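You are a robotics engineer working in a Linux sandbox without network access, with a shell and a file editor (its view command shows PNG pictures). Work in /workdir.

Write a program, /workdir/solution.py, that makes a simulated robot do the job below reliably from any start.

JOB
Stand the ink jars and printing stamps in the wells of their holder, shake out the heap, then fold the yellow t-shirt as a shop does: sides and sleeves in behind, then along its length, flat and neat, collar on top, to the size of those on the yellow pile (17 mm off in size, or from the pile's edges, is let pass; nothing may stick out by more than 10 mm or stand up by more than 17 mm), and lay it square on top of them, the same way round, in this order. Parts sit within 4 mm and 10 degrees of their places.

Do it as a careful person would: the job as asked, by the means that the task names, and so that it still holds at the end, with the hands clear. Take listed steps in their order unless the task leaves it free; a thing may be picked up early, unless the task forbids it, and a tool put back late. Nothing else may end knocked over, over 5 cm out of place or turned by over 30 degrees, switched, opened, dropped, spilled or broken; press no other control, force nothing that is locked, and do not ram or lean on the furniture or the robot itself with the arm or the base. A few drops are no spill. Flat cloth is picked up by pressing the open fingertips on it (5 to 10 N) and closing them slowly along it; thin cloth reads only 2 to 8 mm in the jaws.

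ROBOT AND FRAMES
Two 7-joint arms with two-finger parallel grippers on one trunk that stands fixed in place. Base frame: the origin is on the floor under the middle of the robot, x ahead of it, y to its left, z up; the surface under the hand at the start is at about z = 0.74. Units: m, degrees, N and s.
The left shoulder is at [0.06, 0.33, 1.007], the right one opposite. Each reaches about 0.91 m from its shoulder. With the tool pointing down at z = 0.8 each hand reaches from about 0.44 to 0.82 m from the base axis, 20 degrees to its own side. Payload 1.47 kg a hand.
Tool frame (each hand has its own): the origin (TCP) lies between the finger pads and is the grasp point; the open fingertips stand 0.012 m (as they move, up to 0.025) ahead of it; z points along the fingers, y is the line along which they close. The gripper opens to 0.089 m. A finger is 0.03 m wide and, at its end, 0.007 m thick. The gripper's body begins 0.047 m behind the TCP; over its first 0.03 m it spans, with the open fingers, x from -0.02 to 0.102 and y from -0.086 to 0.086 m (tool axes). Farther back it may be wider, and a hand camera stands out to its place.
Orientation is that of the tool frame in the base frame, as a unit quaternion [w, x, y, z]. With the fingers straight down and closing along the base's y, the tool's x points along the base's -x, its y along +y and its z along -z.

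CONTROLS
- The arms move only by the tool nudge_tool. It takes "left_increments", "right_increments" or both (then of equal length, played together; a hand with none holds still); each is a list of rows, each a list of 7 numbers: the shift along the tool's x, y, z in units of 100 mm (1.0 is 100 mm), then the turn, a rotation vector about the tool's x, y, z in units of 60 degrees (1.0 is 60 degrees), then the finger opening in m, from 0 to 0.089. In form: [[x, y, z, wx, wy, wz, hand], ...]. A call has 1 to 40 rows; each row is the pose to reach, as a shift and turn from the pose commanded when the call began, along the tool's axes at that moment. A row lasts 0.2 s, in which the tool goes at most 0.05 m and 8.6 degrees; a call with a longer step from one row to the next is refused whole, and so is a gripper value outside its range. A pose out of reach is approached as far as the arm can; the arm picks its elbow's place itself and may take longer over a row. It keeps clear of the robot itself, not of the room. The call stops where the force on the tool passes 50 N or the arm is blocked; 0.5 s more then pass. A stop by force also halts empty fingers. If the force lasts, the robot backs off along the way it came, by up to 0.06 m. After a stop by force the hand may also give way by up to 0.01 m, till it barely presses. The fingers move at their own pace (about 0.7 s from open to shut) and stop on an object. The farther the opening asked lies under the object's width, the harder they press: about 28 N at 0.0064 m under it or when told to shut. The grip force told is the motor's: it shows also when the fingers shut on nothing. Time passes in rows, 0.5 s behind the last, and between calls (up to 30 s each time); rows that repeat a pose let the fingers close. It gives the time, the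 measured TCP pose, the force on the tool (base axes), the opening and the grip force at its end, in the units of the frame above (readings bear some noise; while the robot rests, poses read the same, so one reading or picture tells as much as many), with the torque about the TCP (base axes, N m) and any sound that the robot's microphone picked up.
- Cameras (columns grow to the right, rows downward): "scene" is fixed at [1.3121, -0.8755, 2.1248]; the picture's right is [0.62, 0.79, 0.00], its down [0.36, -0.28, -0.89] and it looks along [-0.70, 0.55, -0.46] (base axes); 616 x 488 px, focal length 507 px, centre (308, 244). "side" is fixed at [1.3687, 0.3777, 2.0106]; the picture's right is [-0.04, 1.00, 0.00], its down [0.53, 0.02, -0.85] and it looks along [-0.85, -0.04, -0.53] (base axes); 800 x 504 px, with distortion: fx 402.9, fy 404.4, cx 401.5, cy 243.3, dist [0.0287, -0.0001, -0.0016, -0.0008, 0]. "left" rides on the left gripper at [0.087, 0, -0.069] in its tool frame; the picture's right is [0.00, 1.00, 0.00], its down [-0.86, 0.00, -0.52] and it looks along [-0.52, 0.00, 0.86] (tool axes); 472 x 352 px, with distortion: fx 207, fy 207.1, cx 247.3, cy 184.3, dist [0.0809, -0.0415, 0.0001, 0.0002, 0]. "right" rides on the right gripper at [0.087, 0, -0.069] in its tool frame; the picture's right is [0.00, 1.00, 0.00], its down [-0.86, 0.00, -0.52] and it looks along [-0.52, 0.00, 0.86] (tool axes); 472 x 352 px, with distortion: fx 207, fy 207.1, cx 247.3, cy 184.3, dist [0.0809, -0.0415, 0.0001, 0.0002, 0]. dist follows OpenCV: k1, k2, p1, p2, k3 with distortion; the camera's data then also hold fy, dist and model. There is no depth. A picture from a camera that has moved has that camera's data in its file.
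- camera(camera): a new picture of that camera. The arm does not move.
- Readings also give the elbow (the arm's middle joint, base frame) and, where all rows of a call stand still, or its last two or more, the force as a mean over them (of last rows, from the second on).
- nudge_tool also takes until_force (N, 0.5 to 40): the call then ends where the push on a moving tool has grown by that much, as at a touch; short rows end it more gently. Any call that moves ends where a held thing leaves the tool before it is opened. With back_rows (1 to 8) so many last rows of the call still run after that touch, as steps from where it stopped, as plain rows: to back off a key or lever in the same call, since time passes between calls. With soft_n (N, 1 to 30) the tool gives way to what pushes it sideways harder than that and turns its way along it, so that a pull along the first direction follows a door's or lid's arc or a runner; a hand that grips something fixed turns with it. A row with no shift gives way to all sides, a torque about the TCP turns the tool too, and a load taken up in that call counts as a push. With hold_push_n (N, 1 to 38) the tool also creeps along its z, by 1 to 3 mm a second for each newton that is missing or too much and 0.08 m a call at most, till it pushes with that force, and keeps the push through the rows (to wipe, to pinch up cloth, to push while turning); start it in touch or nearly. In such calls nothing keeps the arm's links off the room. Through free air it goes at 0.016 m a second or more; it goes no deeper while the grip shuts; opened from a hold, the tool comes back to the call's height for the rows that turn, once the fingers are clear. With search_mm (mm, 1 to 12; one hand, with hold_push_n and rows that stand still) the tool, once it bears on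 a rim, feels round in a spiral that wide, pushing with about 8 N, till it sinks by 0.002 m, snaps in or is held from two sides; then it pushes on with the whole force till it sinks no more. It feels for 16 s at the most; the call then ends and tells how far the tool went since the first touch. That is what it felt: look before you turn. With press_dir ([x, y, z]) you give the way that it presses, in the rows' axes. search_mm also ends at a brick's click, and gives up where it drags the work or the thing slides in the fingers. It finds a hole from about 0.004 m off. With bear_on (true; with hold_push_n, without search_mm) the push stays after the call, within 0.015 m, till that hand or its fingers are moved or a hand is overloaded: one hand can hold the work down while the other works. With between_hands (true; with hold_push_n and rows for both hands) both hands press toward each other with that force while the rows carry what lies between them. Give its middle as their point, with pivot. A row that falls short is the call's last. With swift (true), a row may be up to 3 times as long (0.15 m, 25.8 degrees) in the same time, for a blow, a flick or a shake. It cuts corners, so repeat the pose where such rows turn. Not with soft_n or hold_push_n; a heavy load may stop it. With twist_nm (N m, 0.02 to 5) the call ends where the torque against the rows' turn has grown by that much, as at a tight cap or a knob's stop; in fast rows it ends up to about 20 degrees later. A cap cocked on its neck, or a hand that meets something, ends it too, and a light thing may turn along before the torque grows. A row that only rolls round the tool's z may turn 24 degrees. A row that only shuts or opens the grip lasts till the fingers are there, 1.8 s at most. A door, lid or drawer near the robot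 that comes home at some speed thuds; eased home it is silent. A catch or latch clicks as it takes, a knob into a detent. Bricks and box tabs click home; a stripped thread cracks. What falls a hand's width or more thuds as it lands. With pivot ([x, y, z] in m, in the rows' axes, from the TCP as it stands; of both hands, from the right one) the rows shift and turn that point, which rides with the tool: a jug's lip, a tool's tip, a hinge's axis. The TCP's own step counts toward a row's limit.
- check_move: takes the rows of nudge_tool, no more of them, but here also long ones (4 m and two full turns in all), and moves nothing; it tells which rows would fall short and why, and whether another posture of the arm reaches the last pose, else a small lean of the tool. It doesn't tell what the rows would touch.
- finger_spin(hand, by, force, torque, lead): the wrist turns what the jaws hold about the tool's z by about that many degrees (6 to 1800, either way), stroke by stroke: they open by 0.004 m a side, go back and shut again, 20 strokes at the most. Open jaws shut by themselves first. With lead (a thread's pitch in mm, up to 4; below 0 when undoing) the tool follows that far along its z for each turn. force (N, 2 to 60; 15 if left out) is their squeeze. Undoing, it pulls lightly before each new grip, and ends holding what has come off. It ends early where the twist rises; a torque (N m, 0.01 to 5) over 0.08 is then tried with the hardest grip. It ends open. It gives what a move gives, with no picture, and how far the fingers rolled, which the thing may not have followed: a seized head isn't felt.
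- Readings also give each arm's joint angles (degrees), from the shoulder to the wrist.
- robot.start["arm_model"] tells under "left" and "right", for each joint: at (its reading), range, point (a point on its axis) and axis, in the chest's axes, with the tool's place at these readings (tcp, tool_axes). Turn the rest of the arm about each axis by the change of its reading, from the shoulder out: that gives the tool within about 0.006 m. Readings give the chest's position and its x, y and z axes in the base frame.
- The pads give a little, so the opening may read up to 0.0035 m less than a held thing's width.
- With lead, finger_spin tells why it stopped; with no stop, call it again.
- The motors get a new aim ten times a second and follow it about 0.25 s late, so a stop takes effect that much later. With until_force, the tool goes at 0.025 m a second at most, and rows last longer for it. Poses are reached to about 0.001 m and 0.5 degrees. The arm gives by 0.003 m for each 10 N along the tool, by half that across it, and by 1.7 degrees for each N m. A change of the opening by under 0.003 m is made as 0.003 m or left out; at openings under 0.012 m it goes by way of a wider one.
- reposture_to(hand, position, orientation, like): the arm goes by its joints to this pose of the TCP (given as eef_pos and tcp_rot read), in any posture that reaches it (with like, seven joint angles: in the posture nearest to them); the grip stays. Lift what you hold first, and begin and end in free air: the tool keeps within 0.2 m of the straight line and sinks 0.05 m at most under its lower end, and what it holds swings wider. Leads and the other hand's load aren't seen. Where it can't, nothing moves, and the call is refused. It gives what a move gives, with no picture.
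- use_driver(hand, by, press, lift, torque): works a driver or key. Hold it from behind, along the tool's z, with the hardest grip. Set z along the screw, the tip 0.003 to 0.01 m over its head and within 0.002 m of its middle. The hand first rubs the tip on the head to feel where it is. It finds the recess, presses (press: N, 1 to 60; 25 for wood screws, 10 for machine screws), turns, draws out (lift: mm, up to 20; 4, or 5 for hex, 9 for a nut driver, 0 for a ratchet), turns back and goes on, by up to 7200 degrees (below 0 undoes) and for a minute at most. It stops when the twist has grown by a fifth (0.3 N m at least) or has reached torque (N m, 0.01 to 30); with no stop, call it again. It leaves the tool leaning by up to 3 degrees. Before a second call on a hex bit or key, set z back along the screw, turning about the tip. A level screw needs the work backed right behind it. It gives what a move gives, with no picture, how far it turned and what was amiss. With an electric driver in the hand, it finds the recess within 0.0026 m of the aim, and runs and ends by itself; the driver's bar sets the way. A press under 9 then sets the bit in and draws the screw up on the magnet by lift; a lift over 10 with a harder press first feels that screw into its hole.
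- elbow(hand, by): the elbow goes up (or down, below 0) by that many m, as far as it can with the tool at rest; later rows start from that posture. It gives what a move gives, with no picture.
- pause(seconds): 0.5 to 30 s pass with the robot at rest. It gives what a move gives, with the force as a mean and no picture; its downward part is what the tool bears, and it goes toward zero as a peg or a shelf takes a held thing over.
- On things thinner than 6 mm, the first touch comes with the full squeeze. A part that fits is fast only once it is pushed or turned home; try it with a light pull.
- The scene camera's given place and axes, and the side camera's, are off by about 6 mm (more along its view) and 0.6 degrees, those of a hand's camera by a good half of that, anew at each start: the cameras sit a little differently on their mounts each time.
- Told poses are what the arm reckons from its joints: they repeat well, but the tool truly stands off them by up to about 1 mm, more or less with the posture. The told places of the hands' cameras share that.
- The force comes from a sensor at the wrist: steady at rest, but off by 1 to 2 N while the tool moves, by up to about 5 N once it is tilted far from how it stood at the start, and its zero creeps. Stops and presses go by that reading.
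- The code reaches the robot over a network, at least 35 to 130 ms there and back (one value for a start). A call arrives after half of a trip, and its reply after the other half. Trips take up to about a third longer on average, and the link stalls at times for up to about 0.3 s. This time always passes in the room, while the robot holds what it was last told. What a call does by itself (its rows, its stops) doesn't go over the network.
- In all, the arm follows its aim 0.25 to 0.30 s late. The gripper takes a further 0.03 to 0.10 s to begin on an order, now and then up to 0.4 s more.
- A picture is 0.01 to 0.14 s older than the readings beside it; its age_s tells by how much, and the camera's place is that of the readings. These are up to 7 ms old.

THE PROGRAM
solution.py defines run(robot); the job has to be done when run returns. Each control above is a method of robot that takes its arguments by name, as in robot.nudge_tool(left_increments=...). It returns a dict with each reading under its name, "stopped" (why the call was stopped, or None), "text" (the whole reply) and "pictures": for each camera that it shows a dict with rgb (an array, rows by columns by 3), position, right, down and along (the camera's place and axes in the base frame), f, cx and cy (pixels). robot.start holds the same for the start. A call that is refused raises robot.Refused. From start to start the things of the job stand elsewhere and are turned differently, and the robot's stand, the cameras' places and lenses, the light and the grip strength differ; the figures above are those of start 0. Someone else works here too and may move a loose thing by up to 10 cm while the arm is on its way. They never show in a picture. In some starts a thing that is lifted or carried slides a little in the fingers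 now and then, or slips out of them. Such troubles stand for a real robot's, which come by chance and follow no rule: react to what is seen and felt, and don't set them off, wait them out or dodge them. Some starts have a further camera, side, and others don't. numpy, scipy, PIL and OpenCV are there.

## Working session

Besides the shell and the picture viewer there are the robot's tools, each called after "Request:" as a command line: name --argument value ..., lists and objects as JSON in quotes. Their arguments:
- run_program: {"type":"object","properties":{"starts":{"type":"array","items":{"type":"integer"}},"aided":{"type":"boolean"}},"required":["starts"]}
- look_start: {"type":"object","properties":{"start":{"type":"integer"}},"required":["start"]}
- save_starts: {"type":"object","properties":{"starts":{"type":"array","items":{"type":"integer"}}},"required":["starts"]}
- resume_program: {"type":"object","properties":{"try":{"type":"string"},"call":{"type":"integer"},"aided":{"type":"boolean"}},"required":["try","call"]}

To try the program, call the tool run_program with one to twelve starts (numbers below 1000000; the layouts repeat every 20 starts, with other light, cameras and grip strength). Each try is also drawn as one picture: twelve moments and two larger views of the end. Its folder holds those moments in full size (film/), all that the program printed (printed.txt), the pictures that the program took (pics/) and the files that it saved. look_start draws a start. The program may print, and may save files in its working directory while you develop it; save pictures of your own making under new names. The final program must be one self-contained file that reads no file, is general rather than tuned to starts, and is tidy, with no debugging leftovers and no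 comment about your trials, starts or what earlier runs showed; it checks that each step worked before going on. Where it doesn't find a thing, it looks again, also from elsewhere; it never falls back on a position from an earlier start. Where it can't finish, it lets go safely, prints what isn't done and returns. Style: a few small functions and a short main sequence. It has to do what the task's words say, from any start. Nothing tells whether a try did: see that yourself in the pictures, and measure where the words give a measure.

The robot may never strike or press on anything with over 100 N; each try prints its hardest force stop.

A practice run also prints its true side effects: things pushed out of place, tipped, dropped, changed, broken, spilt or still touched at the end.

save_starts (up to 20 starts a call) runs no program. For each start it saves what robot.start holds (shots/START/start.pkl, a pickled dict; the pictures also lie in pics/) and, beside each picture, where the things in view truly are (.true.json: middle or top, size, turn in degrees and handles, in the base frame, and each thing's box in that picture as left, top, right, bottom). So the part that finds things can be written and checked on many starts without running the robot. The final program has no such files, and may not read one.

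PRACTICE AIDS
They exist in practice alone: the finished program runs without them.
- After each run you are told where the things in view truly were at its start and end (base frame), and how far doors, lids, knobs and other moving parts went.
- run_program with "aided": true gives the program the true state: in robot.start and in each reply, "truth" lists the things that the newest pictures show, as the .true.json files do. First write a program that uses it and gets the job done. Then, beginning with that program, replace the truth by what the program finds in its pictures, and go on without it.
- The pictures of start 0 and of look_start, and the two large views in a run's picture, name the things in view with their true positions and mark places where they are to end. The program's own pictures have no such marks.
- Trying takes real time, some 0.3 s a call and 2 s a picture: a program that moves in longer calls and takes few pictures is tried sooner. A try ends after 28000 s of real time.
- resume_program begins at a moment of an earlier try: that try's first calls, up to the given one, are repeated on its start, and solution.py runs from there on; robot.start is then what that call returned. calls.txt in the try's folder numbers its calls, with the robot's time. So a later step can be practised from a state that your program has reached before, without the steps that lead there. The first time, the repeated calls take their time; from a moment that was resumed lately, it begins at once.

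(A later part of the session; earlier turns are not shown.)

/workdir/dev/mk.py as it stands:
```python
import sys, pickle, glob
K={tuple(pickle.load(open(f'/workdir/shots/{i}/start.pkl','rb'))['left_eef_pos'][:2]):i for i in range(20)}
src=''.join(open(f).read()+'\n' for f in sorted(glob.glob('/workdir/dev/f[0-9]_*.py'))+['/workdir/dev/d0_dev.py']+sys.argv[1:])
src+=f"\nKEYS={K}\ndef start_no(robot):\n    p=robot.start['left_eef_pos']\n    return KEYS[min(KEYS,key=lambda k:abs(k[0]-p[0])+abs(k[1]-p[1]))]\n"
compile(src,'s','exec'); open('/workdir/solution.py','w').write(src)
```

View /workdir/v/b.png

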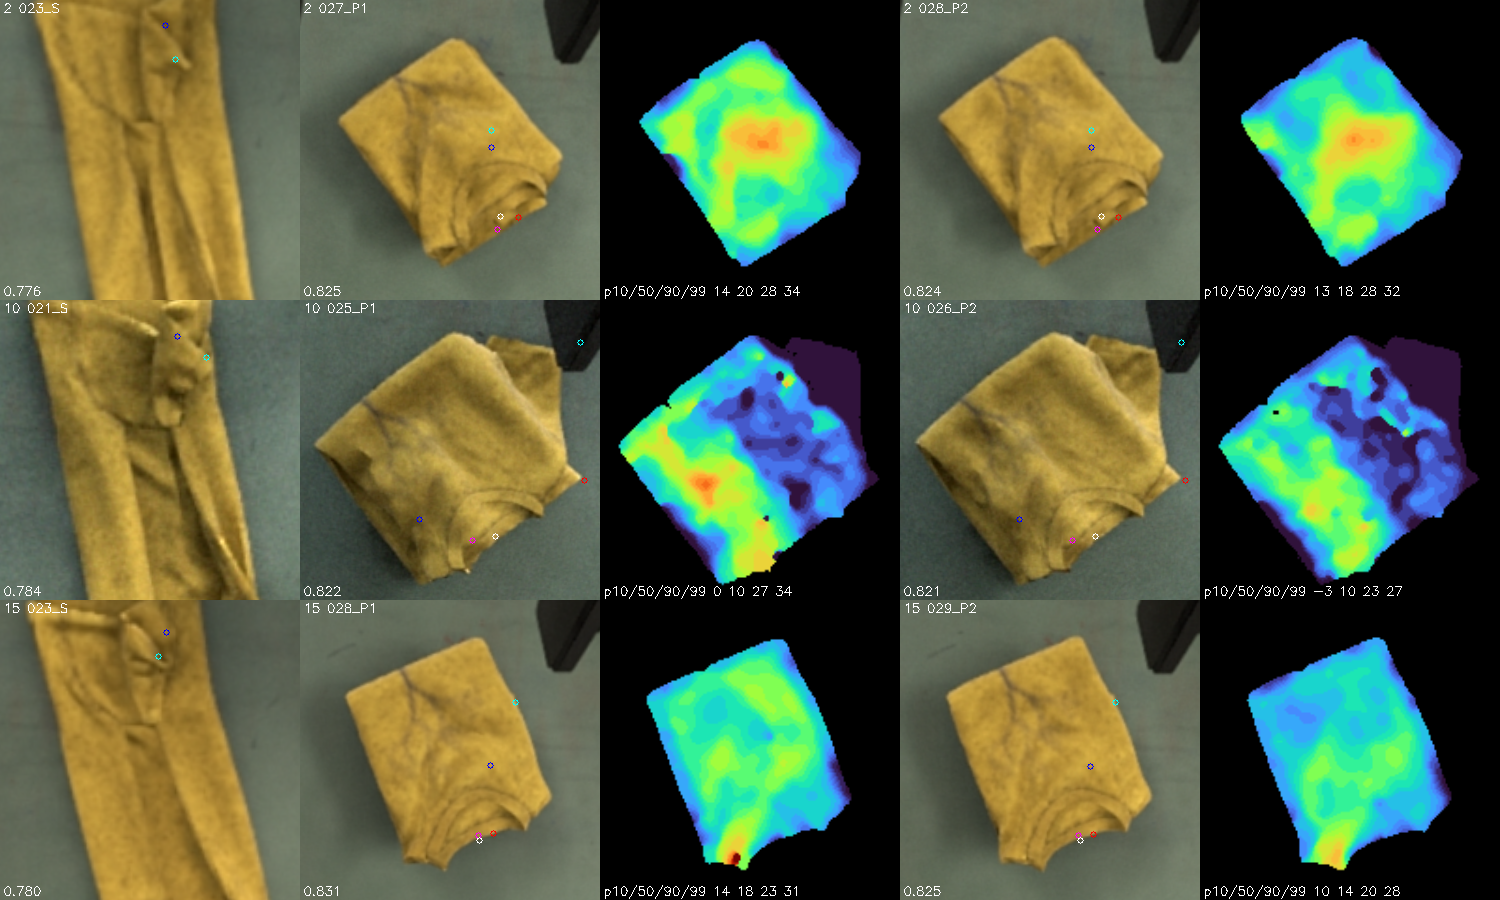

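```bash
cd /workdir/dev; wc -l f*.py d0_dev.py e9.py m5.py mk.py; cat f1_motion.py
```

```text
  197 f1_motion.py
  127 f2_seeing.py
  162 f3_parts.py
  117 f4_cloth.py
  148 f5_shirt.py
  106 f6_pile.py
   63 d0_dev.py
   27 e9.py
   27 m5.py
    5 mk.py
  979 total
"""Seats the ink jars and stamps, shakes out and folds the yellow t-shirt, and lays it on the pile."""
import cv2
import numpy as np
from scipy.ndimage import gaussian_filter1d, map_coordinates
from scipy.optimize import least_squares, minimize
from scipy.spatial.transform import Rotation
from scipy.stats import theilslopes

TABLE = 0.74
OPEN = 0.089
HANDS = ("left", "right")
SIDE = {"left": 1, "right": -1}
SHOULDER = {"left": np.array([0.06, 0.33, 1.007]), "right": np.array([0.06, -0.33, 1.007])}
PARKED = {"left": np.array([0.36, 0.4, 1.0]), "right": np.array([0.42, -0.45, 1.0])}


class Trouble(Exception):
    """A step did not go as planned."""


# ---------------------------------------------------------------- geometry

def unit(v):
    return np.asarray(v, float) / np.linalg.norm(v)


def ray(degrees):
    return np.array([np.cos(np.radians(degrees)), np.sin(np.radians(degrees))])


def heading(v):
    return float(np.degrees(np.arctan2(v[1], v[0])))


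def wrap(angle, span=360):
    return (angle + span / 2) % span - span / 2


def at(xy, z):
    return np.array([xy[0], xy[1], z], float)


class Frame:
    """Flat coordinates on the table: v runs along a heading, u to the left of it."""

    def __init__(self, origin, course):
        self.origin, self.course = np.asarray(origin, float), course
        self.along, self.left = ray(course), ray(course + 90)

    def xy(self, u, v):
        return self.origin + np.multiply.outer(u, self.left) + np.multiply.outer(v, self.along)

    def uv(self, points):
        return (points - self.origin) @ self.left, (points - self.origin) @ self.along


def outward(hand, point):
    """Heading from the hand's shoulder to a point."""
    return heading(np.asarray(point)[:2] - SHOULDER[hand][:2])


def nearest_yaw(hand, point, yaw, span=360):
    """The yaw, give or take whole spans, that is farthest from the wrist's end stops."""
    return outward(hand, point) + wrap(yaw - outward(hand, point), span)


# ---------------------------------------------------------------- motion
# A hand's pose is a dict: tip (the lowest point of the fingers, under their middle), yaw (the
# heading of its camera side), lean (degrees by which the fingers swing along x and y) and grip.

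def tool_rotation(yaw, lean):
    return Rotation.from_rotvec([lean[1], -lean[0], 0], degrees=True) * Rotation.from_euler("xz", [180, yaw], degrees=True)


def tip_offset(rotation, grip):
    """From the TCP to the tip."""
    axes = rotation.as_matrix()
    length = np.sqrt(0.055 ** 2 - max(grip / 2 - 0.009, 0) ** 2) - 0.03
    return axes[:, 2] * length - [0, 0, 0.013 * abs(axes[2, 0]) + (grip / 2 + 0.005) * abs(axes[2, 1])]


def lean_to_reach(hand, tip, lean=(0, 0), favoured=(0, 0)):
    """The wanted lean, with as much added outwards or inwards (or towards a favoured way) as the arm needs to reach the tip."""
    leans = np.asarray(lean) + np.outer(np.arange(0, 70, 0.25), [1, -1]).reshape(-1, 1) * unit(ray(outward(hand, tip)) + favoured)
    tilt = np.radians(np.linalg.norm(leans, axis=1, keepdims=True))
    fingers = np.hstack([np.radians(leans) * np.sinc(tilt / np.pi), -np.cos(tilt)])
    wrist = tip - 0.271 * fingers - SHOULDER[hand]
    span = np.hypot((wrist * fingers).sum(1), np.linalg.norm(np.cross(wrist, fingers), axis=1) - 0.076)
    return leans[np.argmin(np.abs(span - span.clip(0.17, 0.632)))]


class Arms:
    def __init__(self, robot):
        self.robot = robot
        self.state = robot.start
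        self.grip = {hand: self.felt_grip(hand) for hand in HANDS}
        self.camera_shift = {hand: np.zeros(3) for hand in HANDS}

    def felt_grip(self, hand):
        return 0.0 if self.state[hand + "_grip_force"] > 5 else min(OPEN, self.gap(hand))

    def gap(self, hand):
        return self.state[hand + "_finger_gap"]

    def force(self, hand):
        return np.array(self.state[hand + "_ft_force"], float)

    def tcp(self, hand):
        return np.array(self.state[hand + "_eef_pos"], float), Rotation.from_quat(np.roll(self.state[hand + "_tcp_rot"], -1))

    def pose(self, hand):
        position, rotation = self.tcp(hand)
        fingers = rotation.apply([0, 0, 1])
        lean = ray(heading(fingers)) * np.degrees(np.arctan2(np.hypot(*fingers[:2]), -fingers[2]))
        yaw = heading((rotation.inv() * tool_rotation(0, lean)).apply([1, 0, 0]))
        wound = outward(hand, position) + SIDE[hand] * self.state[hand + "_joint angles"][6]
        return dict(tip=position + tip_offset(rotation, self.grip[hand]), yaw=wound + wrap(yaw - wound), lean=lean, grip=self.grip[hand])

    def plan(self, legs, step, turn):
        """Rows of (TCP, rotation, grip) for each hand. A leg maps hands to the parts of their poses that change."""
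        now = {hand: self.pose(hand) for leg in legs for hand in leg if hand in HANDS}
        rows = {hand: [] for hand in now}
        for leg in legs:
            goal = {hand: {key: np.asarray(value, float) for key, value in {**now[hand], **leg.get(hand, {})}.items()} for hand in now}

            def between(hand, share):
                tip, yaw, lean, grip = (now[hand][key] + share * (goal[hand][key] - now[hand][key]) for key in ("tip", "yaw", "lean", "grip"))
                rotation = tool_rotation(yaw, lean_to_reach(hand, tip, lean))
                return tip - tip_offset(rotation, grip), rotation, float(np.clip(grip, 0, OPEN))

            shares = np.linspace(0, 1, 13)
            cost = np.full(12, leg.get("rows", 1) / 12.01)
            for hand in now:
                path = [between(hand, share) for share in shares]
                cost = np.maximum(cost, [max(np.linalg.norm(b[0] - a[0]) / leg.get("step", step), np.degrees((a[1].inv() * b[1]).magnitude()) / turn)
                                         for a, b in zip(path, path[1:])])
            total = np.append(0, np.cumsum(cost))
            for share in np.interp(np.linspace(0, total[-1], int(np.ceil(total[-1])) + 1)[1:], total, shares):
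                for hand in now:
                    rows[hand].append(between(hand, share))
            now = goal
        return rows

    def send(self, rows, **options):
        """Plays the rows; each call's rows count from where the tools then are, and long steps are split."""
        limit = 3 if options.get("swift") else 1
        while any(rows.values()):
            start = {hand: self.tcp(hand) for hand in rows}
            last, tables = dict(start), {hand: [] for hand in rows}
            while all(rows.values()) and all(len(table) < 40 for table in tables.values()):
                size = max(max(np.linalg.norm(rows[hand][0][0] - last[hand][0]) / 0.049, np.degrees((last[hand][1].inv() * rows[hand][0][1]).magnitude()) / 8.4) for hand in rows)
                share = 1 / np.ceil(max(size / limit, 1))
                for hand, (origin, axes) in start.items():
                    (position, rotation), (goal, turned, grip) = last[hand][:2], rows[hand].pop(0) if share == 1 else rows[hand][0]
                    last[hand] = position + share * (goal - position), rotation * Rotation.from_rotvec(share * (rotation.inv() * turned).as_rotvec()), grip
                    tables[hand].append([*axes.inv().apply(last[hand][0] - origin) * 10, *(axes.inv() * last[hand][1]).as_rotvec(degrees=True) / 60, grip])
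            self.state = self.robot.nudge_tool(**{hand + "_increments": np.array(table).tolist() for hand, table in tables.items()}, **options)
            stopped = self.state["stopped"]
            short = any(np.linalg.norm(self.tcp(hand)[0] - last[hand][0]) > 0.012 for hand in rows)
            for hand in rows:
                self.grip[hand] = last[hand][2] if not (stopped or short) else self.felt_grip(hand)
            if stopped and "until_force" in options and "changed by" in stopped:
                return True
            if stopped or short:
                raise Trouble(stopped or "an arm fell short of its goal")
        return False

    def go(self, hand, tip, yaw, lean=(0, 0), shoulder=20):
        """Takes the empty hand through free air to a pose, with its elbow up and a little outwards."""
        rotation = tool_rotation(yaw, lean_to_reach(hand, np.asarray(tip, float), lean))
        inward = -SIDE[hand] * outward(hand, tip)
        posture = [inward - 25, shoulder, 25, 120, -10, 50, wrap(SIDE[hand] * yaw + inward)]
        try:
            self.state = self.robot.reposture_to(hand=hand, position=(tip - tip_offset(rotation, self.grip[hand])).tolist(),
                                                 orientation=np.roll(rotation.as_quat(), 1).tolist(), like=posture)
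        except self.robot.Refused as refusal:
            raise Trouble(f"the {hand} arm found no way: {refusal}")

    def move(self, *legs, step=0.044, turn=7.5, **options):
        return self.send(self.plan(legs, step, turn), **options)

    def rise(self, height):
        """The leg that takes the hands up to that height, if they are lower. The left one leans away from under the right arm."""
        tips = {hand: self.pose(hand)["tip"] for hand in HANDS}
        leg = {hand: dict(tip=at(tip, height)) for hand, tip in tips.items() if tip[2] < height}
        if "left" in leg and tips["left"][1] < -0.1:
            leg["left"]["lean"] = 28 * ray(outward("left", tips["left"]))
        return leg

    def park(self, hand):
        if np.linalg.norm(self.pose(hand)["tip"] - PARKED[hand]) > 0.02:
            self.go(hand, PARKED[hand], 0, shoulder=-20)

    def picture(self, hand):
        picture = dict(self.robot.camera(camera=hand)["pictures"][hand])
        picture["position"] = picture["position"] + self.tcp(hand)[1].apply(self.camera_shift[hand])
        return picture
```

```bash
cd /workdir/dev; cat f2_seeing.py f3_parts.py
```

```text
# ---------------------------------------------------------------- seeing

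CORNER, CELL, CELLS = np.array([0.1, -0.95]), 0.002, (420, 680)


def project(picture, points):
    """Pixels (column, row) of points in the base frame."""
    offset = np.asarray(points, float) - picture["position"]
    depth = np.maximum(offset @ picture["along"], 1e-3)
    x, y = offset @ picture["right"] / depth, offset @ picture["down"] / depth
    k1, k2, p1, p2, k3 = picture.get("dist", np.zeros(5))
    r2 = np.minimum(x * x + y * y, 2.4)
    radial = 1 + k1 * r2 + k2 * r2 ** 2 + k3 * r2 ** 3
    return np.stack([picture["cx"] + picture["f"] * (x * radial + 2 * p1 * x * y + p2 * (r2 + 2 * x * x)),
                     picture["cy"] + picture.get("fy", picture["f"]) * (y * radial + p1 * (r2 + 2 * y * y) + 2 * p2 * x * y)], -1)


def colours(picture, xy, z):
    """What the picture shows at a grid of places on the level plane at height z."""
    pixels = project(picture, np.dstack([xy, np.full(xy.shape[:2], z)])).astype(np.float32)
    return cv2.remap(picture["rgb"].astype(np.float32), pixels, None, cv2.INTER_LINEAR)


def square(centre, half, cell=CELL):
    size = round(half / cell)
    return centre + cell * (np.indices((2 * size + 1,) * 2).transpose(1, 2, 0) - size)


def colour(picture, xy, z, half=0.006):
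    return np.median(colours(picture, square(xy, half), z), (0, 1)) + 1


class Patch:
    """A yellow patch as seen from above."""

    def __init__(self, mask):
        mask = mask.astype(np.uint8)
        rim = max(cv2.findContours(mask, cv2.RETR_EXTERNAL, cv2.CHAIN_APPROX_NONE)[0], key=len)
        cv2.drawContours(mask, [rim], 0, 1, -1)
        self.rim = (CORNER + CELL * rim[:, 0, ::-1]).astype(np.float32)
        self.points = CORNER + CELL * np.argwhere(mask)
        self.centre = self.points.mean(0)
        inside, outside = (cv2.distanceTransform(m, cv2.DIST_L2, 5) for m in (mask, 1 - mask))
        self.field = cv2.GaussianBlur(np.where(mask, 0.5 - inside, outside - 0.5).astype(np.float32), (0, 0), 1) * CELL

    def distance(self, points):
        """How far the points lie outside the patch."""
        return map_coordinates(self.field, ((np.atleast_2d(points) - CORNER) / CELL).T, order=1, mode="nearest")

    def sides(self, frame, rows):
        """The least and the greatest u in each of these rows of the frame."""
        u, v = frame.uv(self.points)
        return np.array([(u[abs(v - row) < 0.003].min(initial=1), u[abs(v - row) < 0.003].max(initial=-1)) for row in rows]).T

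    def ends(self, frame, columns):
        """The least and the greatest v in each of these columns of the frame."""
        return self.sides(Frame(frame.origin, frame.course - 90), -np.asarray(columns))


def yellow_patches(picture, z):
    view = colours(picture, CORNER + CELL * np.indices(CELLS).transpose(1, 2, 0), z)
    red, green, blue = cv2.GaussianBlur(view, (0, 0), 0.8).transpose(2, 0, 1)
    yellow = (red - blue > 0.42 * red + 4) & (green > 0.55 * red) & (green - blue > 0.35 * green)
    if yellow.any():
        yellow &= red - blue > 0.42 * np.median((red - blue)[yellow])
    count, labels, stats, _ = cv2.connectedComponentsWithStats(cv2.morphologyEx(yellow.astype(np.uint8), cv2.MORPH_OPEN, np.ones((3, 3))))
    return [Patch(labels == k) for k in range(1, count) if stats[k, 4] * CELL ** 2 > 0.012]


# Rigid things are found by their edges. An outline has rows of (v, u, z, heading of the edge's normal).

def ring(v, radius, z, count=36):
    return np.array([[*([v, 0] + radius * ray(angle)), z, angle] for angle in np.arange(count) * 360 / count])


def box(v0, v1, half, z):
    corners = np.array([(v0, -half), (v1, -half), (v1, half), (v0, half)])
    return np.array([[*point, z, heading(b - a) - 90] for a, b in zip(corners, np.roll(corners, -1, 0))
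                     for point in np.linspace(a, b, int(np.linalg.norm(b - a) / 0.004))[1:-1]])


def edge_field(picture, xy, z):
    """For each place of a grid, the edge there as a complex number: twice its normal's heading, and its strength up to 1."""
    view = cv2.GaussianBlur(np.log(colours(picture, xy, z) + 10), (0, 0), 0.35)
    field = (((np.gradient(view, axis=0) + 1j * np.gradient(view, axis=1)) / CELL) ** 2).sum(2)
    return field / np.sqrt(abs(field) + 1) / (np.sqrt(abs(field)) + 60)


def search(picture, outline, centre, half, turns, count=1):
    """The frames near the centre in which the outline fits the picture best, with their scores."""
    xy = square(centre, half)
    fields = {z: np.fft.fft2(edge_field(picture, xy, z)) for z in set(outline[:, 2])}
    scores = []
    for turn in turns:
        total = 0
        for z, field in fields.items():
            rows = outline[outline[:, 2] == z]
            kernel = np.zeros(field.shape, complex)
            np.add.at(kernel, tuple(np.round(Frame((0, 0), turn).xy(rows[:, 1], rows[:, 0]) / CELL).astype(int).T), np.exp(2j * np.radians(rows[:, 3] + turn)))
            total = total + field * np.fft.fft2(kernel).conj()
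        scores.append(np.fft.ifft2(total).real / len(outline))
    best, turn = np.max(scores, 0), np.argmax(scores, 0)
    found = []
    for _ in range(count):
        peak = np.unravel_index(best.argmax(), best.shape)
        found.append((Frame(xy[peak], turns[turn[peak]]), best[peak]))
        best[np.linalg.norm(xy - xy[peak], axis=2) < 0.03] = -1
    return found


def refine(picture, outline, frame, free_height=False):
    """Moves the outline onto the sharpest edges: its frame, and by how much it had to be raised."""
    image = cv2.GaussianBlur(np.log(picture["rgb"].astype(np.float32) + 10), (0, 0), 0.7)
    sides = outline[:, :2] + np.multiply.outer([-0.0008, 0.0008], ray(outline[:, 3]).T)

    def moved(change):
        return Frame(frame.origin + change[:2] / 1000, frame.course + change[2]), change[3:].sum() / 1000

    def misfit(change):
        there, raised = moved(change)
        pixels = project(picture, np.dstack([there.xy(sides[..., 1], sides[..., 0]), np.tile(outline[:, 2] + raised, (2, 1))]))
        step = np.linalg.norm([np.diff(map_coordinates(image[..., k], pixels.T[::-1], order=1, mode="nearest"))[:, 0] for k in range(3)], axis=0)
        return -np.mean(step / (step + 0.2))

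    size = 4 if free_height else 3
    return moved(minimize(misfit, np.zeros(size), method="Nelder-Mead", options=dict(initial_simplex=np.eye(size + 1, size) * 1.5, xatol=0.05, fatol=1e-4)).x)

# ---------------------------------------------------------------- jars and stamps

WELLS = {"jar": (-0.1157, -0.0543, 0.0072), "stamp": (0.0662, 0.12)}
HOLDER = np.vstack([box(-0.1487, 0.04, 0.0328, 0.769), box(0.04, 0.149, 0.0328, 0.762), *(ring(v, 0.023, 0.769) for v in WELLS["jar"]),
                    *(box(v - 0.0212, v + 0.0212, 0.0212, 0.762) for v in WELLS["stamp"])])
OUTLINE = {"jar": ring(0, 0.0228, 0.8), "stamp": np.vstack([box(-0.0205, 0.0205, 0.0205, 0.76), ring(0, 0.0115, 0.78, 24)])}
TURNS = {"jar": [0], "stamp": range(0, 90, 6)}
GRIP_WIDTH = {"jar": 0.045, "stamp": 0.0236}
GRIP_HEIGHT = {"jar": 0.783, "stamp": 0.771}


def look_left(arms, xy, yaw):
    arms.go("left", at(xy - 0.063 * ray(yaw), 0.93), yaw, 15 * ray(yaw), shoulder=0)
    return arms.picture("left")


def holder_in(picture, guess, free_height=False):
    """The holder's frame near a guess, and by how much it seems too high."""
    fits = search(picture, HOLDER, guess.origin, 0.28, guess.course + np.arange(-24, 25, 3), 4)
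    frame, score = max(fits, key=lambda fit: fit[1] - np.linalg.norm(fit[0].origin - guess.origin))
    if score < 0.22:
        raise Trouble("the holder is not to be seen")
    return refine(picture, HOLDER, frame, free_height)


def find_holder(arms):
    for xy in np.array([(0.45, 0.18), (0.6, 0.18), (0.35, 0.05)]):
        (frame, score), = search(look_left(arms, xy, 90), HOLDER, xy, 0.3, range(-180, 180, 4))
        if score > 0.44:
            return frame
    raise Trouble("the holder is not to be seen")


def calibrate(arms, holder):
    """Sees the holder from opposite sides, which tells where it truly is, and so how each hand's camera sits."""
    def correct(hand, seen, raised):
        arms.camera_shift[hand] += arms.tcp(hand)[1].inv().apply(at(holder.origin - seen.origin, -raised))

    (first, _), (second, raised) = (holder_in(look_left(arms, holder.origin, yaw), holder, True) for yaw in (90, -90))
    holder = Frame((first.origin + second.origin) / 2, first.course)
    correct("left", second, raised)
    arms.park("left")
    yaw = outward("right", holder.origin)
    arms.go("right", at(holder.origin - 0.1 * ray(yaw), 1.06), yaw, 40 * ray(yaw), shoulder=0)
    correct("right", *holder_in(arms.picture("right"), holder, True))
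    arms.park("right")
    return holder


def looks_like(picture, kind, frame):
    """Jars have blue lids; stamps have a wooden knob that is redder than their block."""
    if kind == "jar":
        red, green, blue = colour(picture, frame.origin, 0.805, 0.01)
        return blue > 1.35 * green
    knob = colour(picture, frame.origin, 0.78)
    block = np.median([colour(picture, frame.xy(u, v), 0.76, 0.002) for u in (-0.015, 0.015) for v in (-0.015, 0.015)], 0)
    return knob[0] > 1.4 * knob[2] and knob[1] > 0.9 * block[1] and knob[0] / knob[2] > block[0] / block[2]


def is_filled(picture, holder, kind, v):
    if kind == "jar":
        return looks_like(picture, kind, Frame(holder.xy(0, v), 0))
    rim = np.median([colour(picture, holder.xy(u, v), 0.762, 0.002) for u in (-0.027, 0.027)], 0)
    return colour(picture, holder.xy(0, v), 0.786)[1] > 0.96 * rim[1]


def loose_parts(picture, holder, kind, centre, half=0.26):
    parts = []
    for frame, score in search(picture, OUTLINE[kind], centre, half, TURNS[kind], 9):
        u, v = holder.uv(frame.origin)
        if score > 0.345 and (abs(u) > 0.045 or abs(v) > 0.16) and looks_like(picture, kind, frame):
            parts.append(refine(picture, OUTLINE[kind], frame)[0])
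    return parts


def free_yaw(xy, course, reach, others):
    """The yaw nearest to the course at which the fingers, that far apart, stay clear of the other parts."""
    def room(yaw):
        fingers = Frame(xy, yaw).xy(np.repeat([-reach, reach], 3), np.tile([-0.015, 0, 0.015], 2))
        return min([0.03] + [np.linalg.norm(fingers - other, axis=1).min() for other in others])

    return max(course + np.array([0, 20, -20, 45, -45, 70, -70, 90]), key=room)


def take_part(arms, holder, kind, part, others):
    """Grips a part where it stands, if it is still there."""
    opening = GRIP_WIDTH[kind] + 0.024
    yaw = nearest_yaw("left", part.origin, free_yaw(part.origin, holder.course, opening / 2 + 0.008, others), 180)
    arms.go("left", at(part.origin, 0.87), yaw)
    arms.move(dict(left=dict(tip=at(part.origin, 0.845), grip=OPEN)))
    (seen, score), = search(arms.picture("left"), OUTLINE[kind], part.origin, 0.04, TURNS[kind])
    if score < 0.25 or np.linalg.norm(seen.origin - part.origin) > 0.007:
        raise Trouble(f"the {kind} is no longer in its place")
    arms.move(dict(left=dict(tip=at(part.origin, 0.815), grip=opening)))
    if arms.move(dict(left=dict(tip=at(part.origin, GRIP_HEIGHT[kind]))), until_force=6):
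        raise Trouble(f"the fingers met something beside the {kind}")
    arms.move(dict(left=dict(grip=0)), {})
    if abs(arms.gap("left") - GRIP_WIDTH[kind]) > 0.004:
        raise Trouble(f"the {kind} is not in the fingers")
    return yaw


def lower_into(arms, well, seated):
    """Lowers the held part; where it lands on the rim, it hops about until it drops in."""
    def height():
        return arms.pose("left")["tip"][2]

    arms.move(dict(left=dict(tip=at(well, seated - 0.003))), until_force=5)
    rim, rest = height(), arms.force("left")[2]
    if rim < seated + 0.007:
        return True
    for hop in range(1, 30):
        place = well + 0.0007 * np.sqrt(hop) * ray(137.5 * hop)
        arms.move(dict(left=dict(tip=at(arms.pose("left")["tip"], rim + 0.004)), rows=2), dict(left=dict(tip=at(place, rim + 0.004))),
                  dict(left=dict(tip=at(place, rim - 0.003)), rows=2))
        if arms.force("left")[2] < rest + 3:
            arms.move(dict(left=dict(tip=at(place, seated - 0.003))), until_force=5)
            if height() < rim - 0.006:
                return True
    return False


def seat(arms, holder, kind, part, well, others):
    yaw = take_part(arms, holder, kind, part, others)
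    turned = yaw + (wrap(holder.course - yaw, 180) if kind == "jar" else wrap(holder.course - part.course, 90))
    path = np.linspace(part.origin, well, 20)
    low = GRIP_HEIGHT[kind]
    high = low + (0.07 if any(np.linalg.norm(path - other, axis=1).min() < 0.05 for other in others) else 0.032)
    arms.move(dict(left=dict(tip=at(part.origin, high))), dict(left=dict(tip=at(well, high), yaw=turned)), {"rows": 2}, step=0.03)
    if not lower_into(arms, well, low + 0.005):
        arms.move(dict(left=dict(tip=at(well, high))), dict(left=dict(tip=at(part.origin, high), yaw=yaw)), step=0.03)
        arms.move(dict(left=dict(tip=at(part.origin, low - 0.002))), until_force=5)


def open_and_rise(arms):
    arms.move(dict(left=dict(grip=min(OPEN, arms.gap("left") + 0.016)), rows=3), arms.rise(0.88))


def seat_parts(arms, holder):
    """Fills one well after the other, looking anew before each."""
    misses = 0
    for _ in range(14):
        centre = holder.xy(*[(-0.058, 0), (-0.058, 0), (-0.12, 0.1), (-0.12, -0.1)][misses % 4])
        picture = look_left(arms, centre, (90, -90)[misses % 2])
        holder = holder_in(picture, holder)[0]
        wells = [(kind, holder.xy(0, v), is_filled(picture, holder, kind, v)) for kind in WELLS for v in WELLS[kind]]
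        if all(filled for kind, well, filled in wells):
            return
        loose = {kind: loose_parts(picture, holder, kind, centre) for kind in WELLS}
        jobs = [(kind, part, well) for kind, well, filled in wells if not filled for part in loose[kind]]
        if not jobs:
            misses += 1
            continue
        kind, part, well = min(jobs, key=lambda job: np.linalg.norm(job[1].origin - job[2]))
        others = [other.origin for parts in loose.values() for other in parts if other is not part] + [well for kind, well, filled in wells if filled]
        try:
            seat(arms, holder, kind, part, well, others)
        except Trouble:
            misses += 1
        open_and_rise(arms)
    raise Trouble("a well of the holder is still empty")
```

```bash
cd /workdir/dev; cat f4_cloth.py f5_shirt.py
```

```text
# ---------------------------------------------------------------- handling cloth

LEFTWARD = np.array([-0.5, 1])


def look(arms, xy, height):
    """A picture from above, by the right hand's camera."""
    arms.move(arms.rise(0.88), dict(right=dict(grip=OPEN)))
    arms.park("left")
    arms.go("right", at(np.subtract(xy, [0.04, 0]), height), 0, (25, 0), shoulder=-20)
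    return arms.picture("right")


def see_yellow(arms, xy, height, z=TABLE + 0.005):
    """A picture and the yellow patch in it that is nearest to a place. Looks again from elsewhere if there is none."""
    for shift in ([0, 0], [0, 0.15], [0, -0.15]):
        picture = look(arms, np.add(xy, shift), height)
        patches = [patch for patch in yellow_patches(picture, z) if np.linalg.norm(patch.centre - xy) < 0.28]
        if patches:
            return picture, min(patches, key=lambda patch: np.linalg.norm(patch.centre - xy))
    raise Trouble("the yellow cloth is not to be seen")


def share_out(grips):
    """Gives each of two grips (place, direction) to the hand on its side."""
    return dict(zip(HANDS, sorted(grips, key=lambda grip: -grip[0] @ LEFTWARD)))


def across(frame):
    """The direction from the right hand to the left when they stand side by side in the frame."""
    return frame.left * np.sign(frame.left @ LEFTWARD)


def turn_to(frame, left, right):
    return wrap(heading(across(frame)) - heading(left - right))


def pinch(arms, grips, span, meet=0.0, turn=0.0, base=TABLE, poses=None):
    """Presses the open fingertips on the cloth and closes them slowly along it.

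    grips: hand -> (place of one fingertip, direction to the other); they meet that share of the span from the first.
    turn: by how much the hands are going to turn afterwards."""
    poses = poses or {hand: dict(yaw=nearest_yaw(hand, place, heading(out) + 90 + turn / 2, 180) - turn / 2) for hand, (place, out) in grips.items()}

    def over(z):
        return {hand: dict(tip=at(place + out * span / 2, z), lean=poses[hand].get("lean", (0, 0)), grip=span) for hand, (place, out) in grips.items()}

    for hand in reversed(grips):
        arms.go(hand, over(0.88)[hand]["tip"], **poses[hand])
    arms.move(over(base + 0.04))
    rest = {hand: arms.force(hand)[2] for hand in grips}
    arms.move(over(base + 0.002), step=0.012)
    for _ in range(8):
        missing = {hand: 7 - arms.force(hand)[2] + rest[hand] for hand in grips}
        if max(map(abs, missing.values())) < 2:
            break
        arms.move({hand: dict(tip=arms.pose(hand)["tip"] - [0, 0, 0.00045 * missing[hand]]) for hand in grips})
    tips = {hand: arms.pose(hand)["tip"] for hand in grips}

    def closed(gap, grip):
        return {hand: dict(tip=tips[hand] + at(out * (span - gap) * (meet - 0.5), 0), grip=grip) for hand, (place, out) in grips.items()}

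    arms.move({**closed(0.013, 0.013), "rows": int((span - 0.013) / 0.006)}, closed(0.005, 0), {})
    check_hold(arms)


def check_hold(arms):
    if min(arms.gap(hand) for hand in HANDS) < 0.001:
        raise Trouble("a hand holds no cloth")


def let_go(arms, ways, sweep):
    """Opens, and brushes the pinched edges flat. ways: hand -> the direction in which its edge is to fall."""
    tips = {hand: arms.pose(hand)["tip"] for hand in ways}

    def leg(shift, lift):
        return {hand: dict(tip=tips[hand] + at(way * shift, lift), grip=0.03) for hand, way in ways.items()}

    arms.move({**leg(0.011, 0), "rows": 2}, {**leg(0.011 + sweep, 0.001), "step": 0.015}, leg(0.012 + sweep, 0.03))
    arms.move(arms.rise(0.88))


def apart(arms):
    return float(np.linalg.norm(arms.pose("left")["tip"] - arms.pose("right")["tip"]))


def pair(frame, v, z, width):
    """The leg that sets the hands side by side in the frame, leaning apart when they are close."""
    splay = np.clip((0.26 - width) * 120, 0, 14) * across(frame)
    return {hand: dict(tip=at(frame.xy(0, v) + SIDE[hand] * across(frame) * width / 2, z), lean=-SIDE[hand] * splay) for hand in HANDS}


def lift(arms, frame, v, z, width):
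    """Takes both hands up to their places in the frame, turning them about their middle."""
    poses = {hand: arms.pose(hand) for hand in HANDS}
    left, right = (poses[hand]["tip"] for hand in HANDS)
    start, goal, turn = (left + right) / 2 + [0, 0, 0.07], at(frame.xy(0, v), z), turn_to(frame, left, right)
    legs = []
    for share in np.linspace(0, 1, 7):
        middle = start + share * (goal - start)
        leg = pair(Frame(middle[:2], frame.course - (1 - share) * turn), 0, middle[2], apart(arms) + share * (width - apart(arms)))
        legs.append({hand: dict(leg[hand], yaw=poses[hand]["yaw"] + share * turn) for hand in HANDS})
    arms.move(*legs)
    check_hold(arms)


def lay(arms, frame, hang, width):
    """The cloth hangs that far from both hands: draws it out flat, until they are at the frame's origin."""
    arms.move(pair(frame, hang - 0.01, TABLE + hang + 0.02, width), {"rows": 3}, pair(frame, hang - 0.025, TABLE + hang - 0.025, width),
              pair(frame, 0.045, TABLE + 0.035, width), pair(frame, 0, TABLE + 0.009, width - 0.002), step=0.036)
    check_hold(arms)


def draw_taut(arms, frame, v, z, widest):
    arms.move(pair(frame, v, z, widest), step=0.006, until_force=TAUT)
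    return apart(arms) - 0.003

# ---------------------------------------------------------------- spreading and folding the shirt
# The shirt's frame has its origin in the middle of the hem and runs towards the collar.

HEM, LENGTH = 0.313, 0.425
WIDTH, DEPTH = 0.186, 0.225
WORK = np.array([0.46, -0.2])
BENCH = Frame((0.665, -0.095), 190)
TAUT, SLEEVES, OVER, HEM_BITE = 2.2, 0.425, 0.018, 0.03


def find_hem(patch):
    """Fits the hem and the body's two sides to the outline: the shirt's frame, or None if they are not to be seen."""
    columns, rows = np.linspace(-0.45, 0.45, 16), np.linspace(0.02, 0.19, 10)

    def misfit(guess):
        frame, width = Frame(guess[:2], np.degrees(guess[2])), guess[3]
        outline = np.vstack([frame.xy(columns * width, 0 * columns), frame.xy(0 * rows + width / 2, rows), frame.xy(0 * rows - width / 2, rows)])
        beyond = frame.xy(1.3 * columns * width, 0 * columns - 0.025)
        return np.concatenate([patch.distance(outline), np.minimum(patch.distance(beyond) - 0.015, 0), [0.5 * (width - HEM)]])

    hull = cv2.approxPolyDP(cv2.convexHull(patch.rim), 0.012, True)[:, 0].astype(float)
    fits = []
    for a, b in zip(hull, np.roll(hull, 1, 0)):
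        course = heading(b - a) + 90
        course += 180 * (ray(course) @ (patch.centre - a) < 0)
        if np.linalg.norm(b - a) > 0.1:
            fits.append(least_squares(misfit, [*(a + b) / 2, np.radians(course), HEM], loss="soft_l1", f_scale=0.004, max_nfev=25).x)
    best = min(fits, key=lambda fit: np.abs(misfit(fit)).mean(), default=None)
    if best is not None and np.abs(misfit(best)).mean() < 0.004:
        return Frame(best[:2], np.degrees(best[2]) % 360)


def is_face_up(picture, frame):
    """The front has a print whose stem, a greyer line, runs up its middle."""
    u, v = np.meshgrid(np.arange(-0.026, 0.0261, CELL), np.arange(0.17, 0.25, CELL))
    red, green, blue = cv2.GaussianBlur(colours(picture, frame.xy(u, v), TABLE + 0.007), (0, 0), 0.8).transpose(2, 0, 1)
    yellowness = cv2.blur((red - blue) / (red + green + blue + 1), (1, 17))[8:-8]
    return (1 - yellowness[:, 5:-5] / np.minimum(yellowness[:, :-10], yellowness[:, 10:]).clip(0.05)).max() > 0.052


def find_neck(patch, frame):
    """Where the middle of the neck lies across the frame: the notch between the two highest points of the outline."""
    columns, middles = np.arange(-0.12, 0.1201, CELL), np.arange(-0.04, 0.0401, CELL)
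    top = gaussian_filter1d(patch.ends(frame, columns)[1].clip(0), 1.5)
    weights = (0.01, -0.5), (0.028, -0.5), (0.05, 2), (0.072, -1)
    return middles[sum(weight * np.interp(middles + side * offset, columns, top) for side in (1, -1) for offset, weight in weights).argmax()]


def shake_out(arms, patch):
    """Takes the two ends of the heap that lie farthest apart, shakes it and lays it out by them."""
    hull = cv2.convexHull(patch.rim)[:, 0].astype(float)
    distances = np.linalg.norm(hull[:, None] - hull[None], axis=2)
    ends = hull[list(np.unravel_index(distances.argmax(), distances.shape))]
    outs = [unit(end - patch.points[np.linalg.norm(patch.points - end, axis=1) < 0.04].mean(0)) for end in ends]
    pinch(arms, share_out([(end - out * 0.031, out) for end, out in zip(ends, outs)]), 0.04, meet=0.5)
    frame, hang = Frame((0.27, -0.2), 0), 0.33
    lift(arms, frame, 0.17, TABLE + hang + 0.05, max(apart(arms), 0.26))
    width = draw_taut(arms, frame, 0.17, TABLE + hang + 0.05, SLEEVES)
    arms.move(*(pair(frame, 0.17, TABLE + hang + z, width - 0.03) for z in (0.05, 0.13, 0.03, 0.13, 0.03)), step=0.12, swift=True)
    lay(arms, frame, hang, width)
    let_go(arms, {hand: SIDE[hand] * across(frame) for hand in HANDS}, 0.005)


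def lay_by_hem(arms, frame, face_up):
    """Hangs the shirt by its hem and lays it down face up, with the collar to the robot or to the left."""
    grips = share_out([(frame.xy(side * (HEM / 2 - 0.023), HEM_BITE), -frame.along) for side in (1, -1)])
    goal = Frame((0.68, -0.2), 176) if face_up == (frame.left @ LEFTWARD < 0) else Frame((0.37, -0.37), 55)
    pinch(arms, grips, 0.027, turn=turn_to(goal, grips["left"][0], grips["right"][0]))
    width, hang = apart(arms), LENGTH - HEM_BITE - 0.005
    lift(arms, goal, hang / 2, TABLE + hang + 0.05, width)
    lay(arms, goal, hang, width)
    let_go(arms, {hand: -goal.along for hand in HANDS}, 0.02)


def spread(arms, shaken):
    """Gets the shirt to lie flat and face up: its patch and frame."""
    for _ in range(7):
        picture, patch = see_yellow(arms, WORK, 1.23)
        frame = find_hem(patch) if shaken else None
        face_up = frame and is_face_up(picture, frame)
        if face_up and 40 < frame.course < 200 and patch.ends(frame, [-0.07, 0, 0.07])[1].min() > LENGTH - 0.05:
            return patch, frame
        try:
            if frame:
                lay_by_hem(arms, frame, face_up)
            else:
                shake_out(arms, see_yellow(arms, patch.centre, 1.1)[1])
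                shaken = True
        except Trouble:
            put_down(arms)
    raise Trouble("the shirt does not lie flat")


def put_down(arms):
    """Lowers whatever cloth the hands hold and lets it go."""
    holding = [hand for hand in HANDS if arms.grip[hand] == 0 and arms.gap(hand) > 0.001]
    arms.move({hand: dict(tip=at(arms.pose(hand)["tip"], TABLE + 0.05)) for hand in holding if arms.pose(hand)["tip"][2] > TABLE + 0.05})
    arms.move({hand: dict(grip=0.04) for hand in HANDS}, {"rows": 2}, arms.rise(0.88))


def fold_first_side(arms, patch, frame):
    """Lifts the shirt by the fold line of one side and lays it face down on the bench, with that side on top."""
    line, neck = -WIDTH / 2, find_neck(patch, frame)
    shoulder = patch.ends(frame, [neck + line])[1, 0] - 0.02
    grips = share_out([(frame.xy(middle + line + 0.016, v), -frame.left) for middle, v in ((0, 0.02), (neck, shoulder))])
    laid, hang = Frame(BENCH.xy(WIDTH / 2 - 0.012, (0.02 + shoulder) / 2), BENCH.course - 90), 0.33
    pinch(arms, grips, 0.032, meet=0.3, turn=turn_to(laid, grips["left"][0], grips["right"][0]))
    lift(arms, laid, hang / 2, TABLE + hang + 0.05, apart(arms) - 0.012)
    lay(arms, laid, hang, draw_taut(arms, laid, hang / 2, TABLE + hang + 0.05, apart(arms) + 0.012))
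    let_go(arms, {hand: -laid.along for hand in HANDS}, 0)


def align(patch, frame, share):
    """Sets the frame by the hem and by a line at that share of the width, counted from the right side."""
    for _ in range(2):
        v = frame.uv(patch.points)[1]
        rows = np.arange(v.min() + 0.03, v.max() - 0.06, 0.01)
        slope, offset = theilslopes([1 - share, share] @ patch.sides(frame, rows), rows, method="joint")[:2]
        frame = Frame(frame.xy(offset - (share - 0.5) * (WIDTH + 0.002), 0), frame.course + np.degrees(np.arctan(slope)))
    return Frame(frame.xy(0, np.median(patch.ends(frame, np.arange(-0.06, 0.06, 0.01))[0]) + 0.001), frame.course)


def fold_second_side(arms, patch, frame):
    """Takes the hem's corner and the sleeve's end of the right side up over their fold line."""
    u, v = frame.uv(patch.points)
    cuff = np.where(v > 0.2, -0.9 * u - 0.44 * v, -1)
    end = (cuff > cuff.max() - 0.015) & (u < u.min() + 0.06)
    rows = 0.022, (v[end].min() + v[end].max()) / 2 + 0.01 if end.any() else v[u.argmin()]
    columns = patch.sides(frame, rows)[0] + [0.032, 0.038]
    grips = share_out([(place, -frame.left) for place in frame.xy(columns, np.array(rows))])
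    pinch(arms, grips, 0.027)
    tips = {hand: arms.pose(hand)["tip"] for hand in HANDS}
    travels = {hand: OVER - WIDTH - 2 * frame.uv(grips[hand][0])[0] for hand in HANDS}
    arms.move(*({hand: dict(tip=tips[hand] + at(frame.left * travel * share, 0.008 * share + travel * rise)) for hand, travel in travels.items()}
                for share, rise in ((0.08, 0.2), (0.3, 0.42), (0.5, 0.47), (0.75, 0.28), (0.93, 0.08), (1, 0))), step=0.028)
    check_hold(arms)
    let_go(arms, {hand: frame.left for hand in HANDS}, 0.02)


def fold_sides(arms, patch, frame):
    """Folds both sides in behind: the patch and frame of the strip that this makes."""
    fold_first_side(arms, patch, frame)
    patch = see_yellow(arms, BENCH.xy(-0.03, 0.21), 1.17)[1]
    frame = align(patch, BENCH, 1)
    fold_second_side(arms, patch, frame)
    patch = see_yellow(arms, BENCH.xy(0, 0.23), 1.14, TABLE + 0.008)[1]
    return patch, align(patch, frame, 0.5)
```

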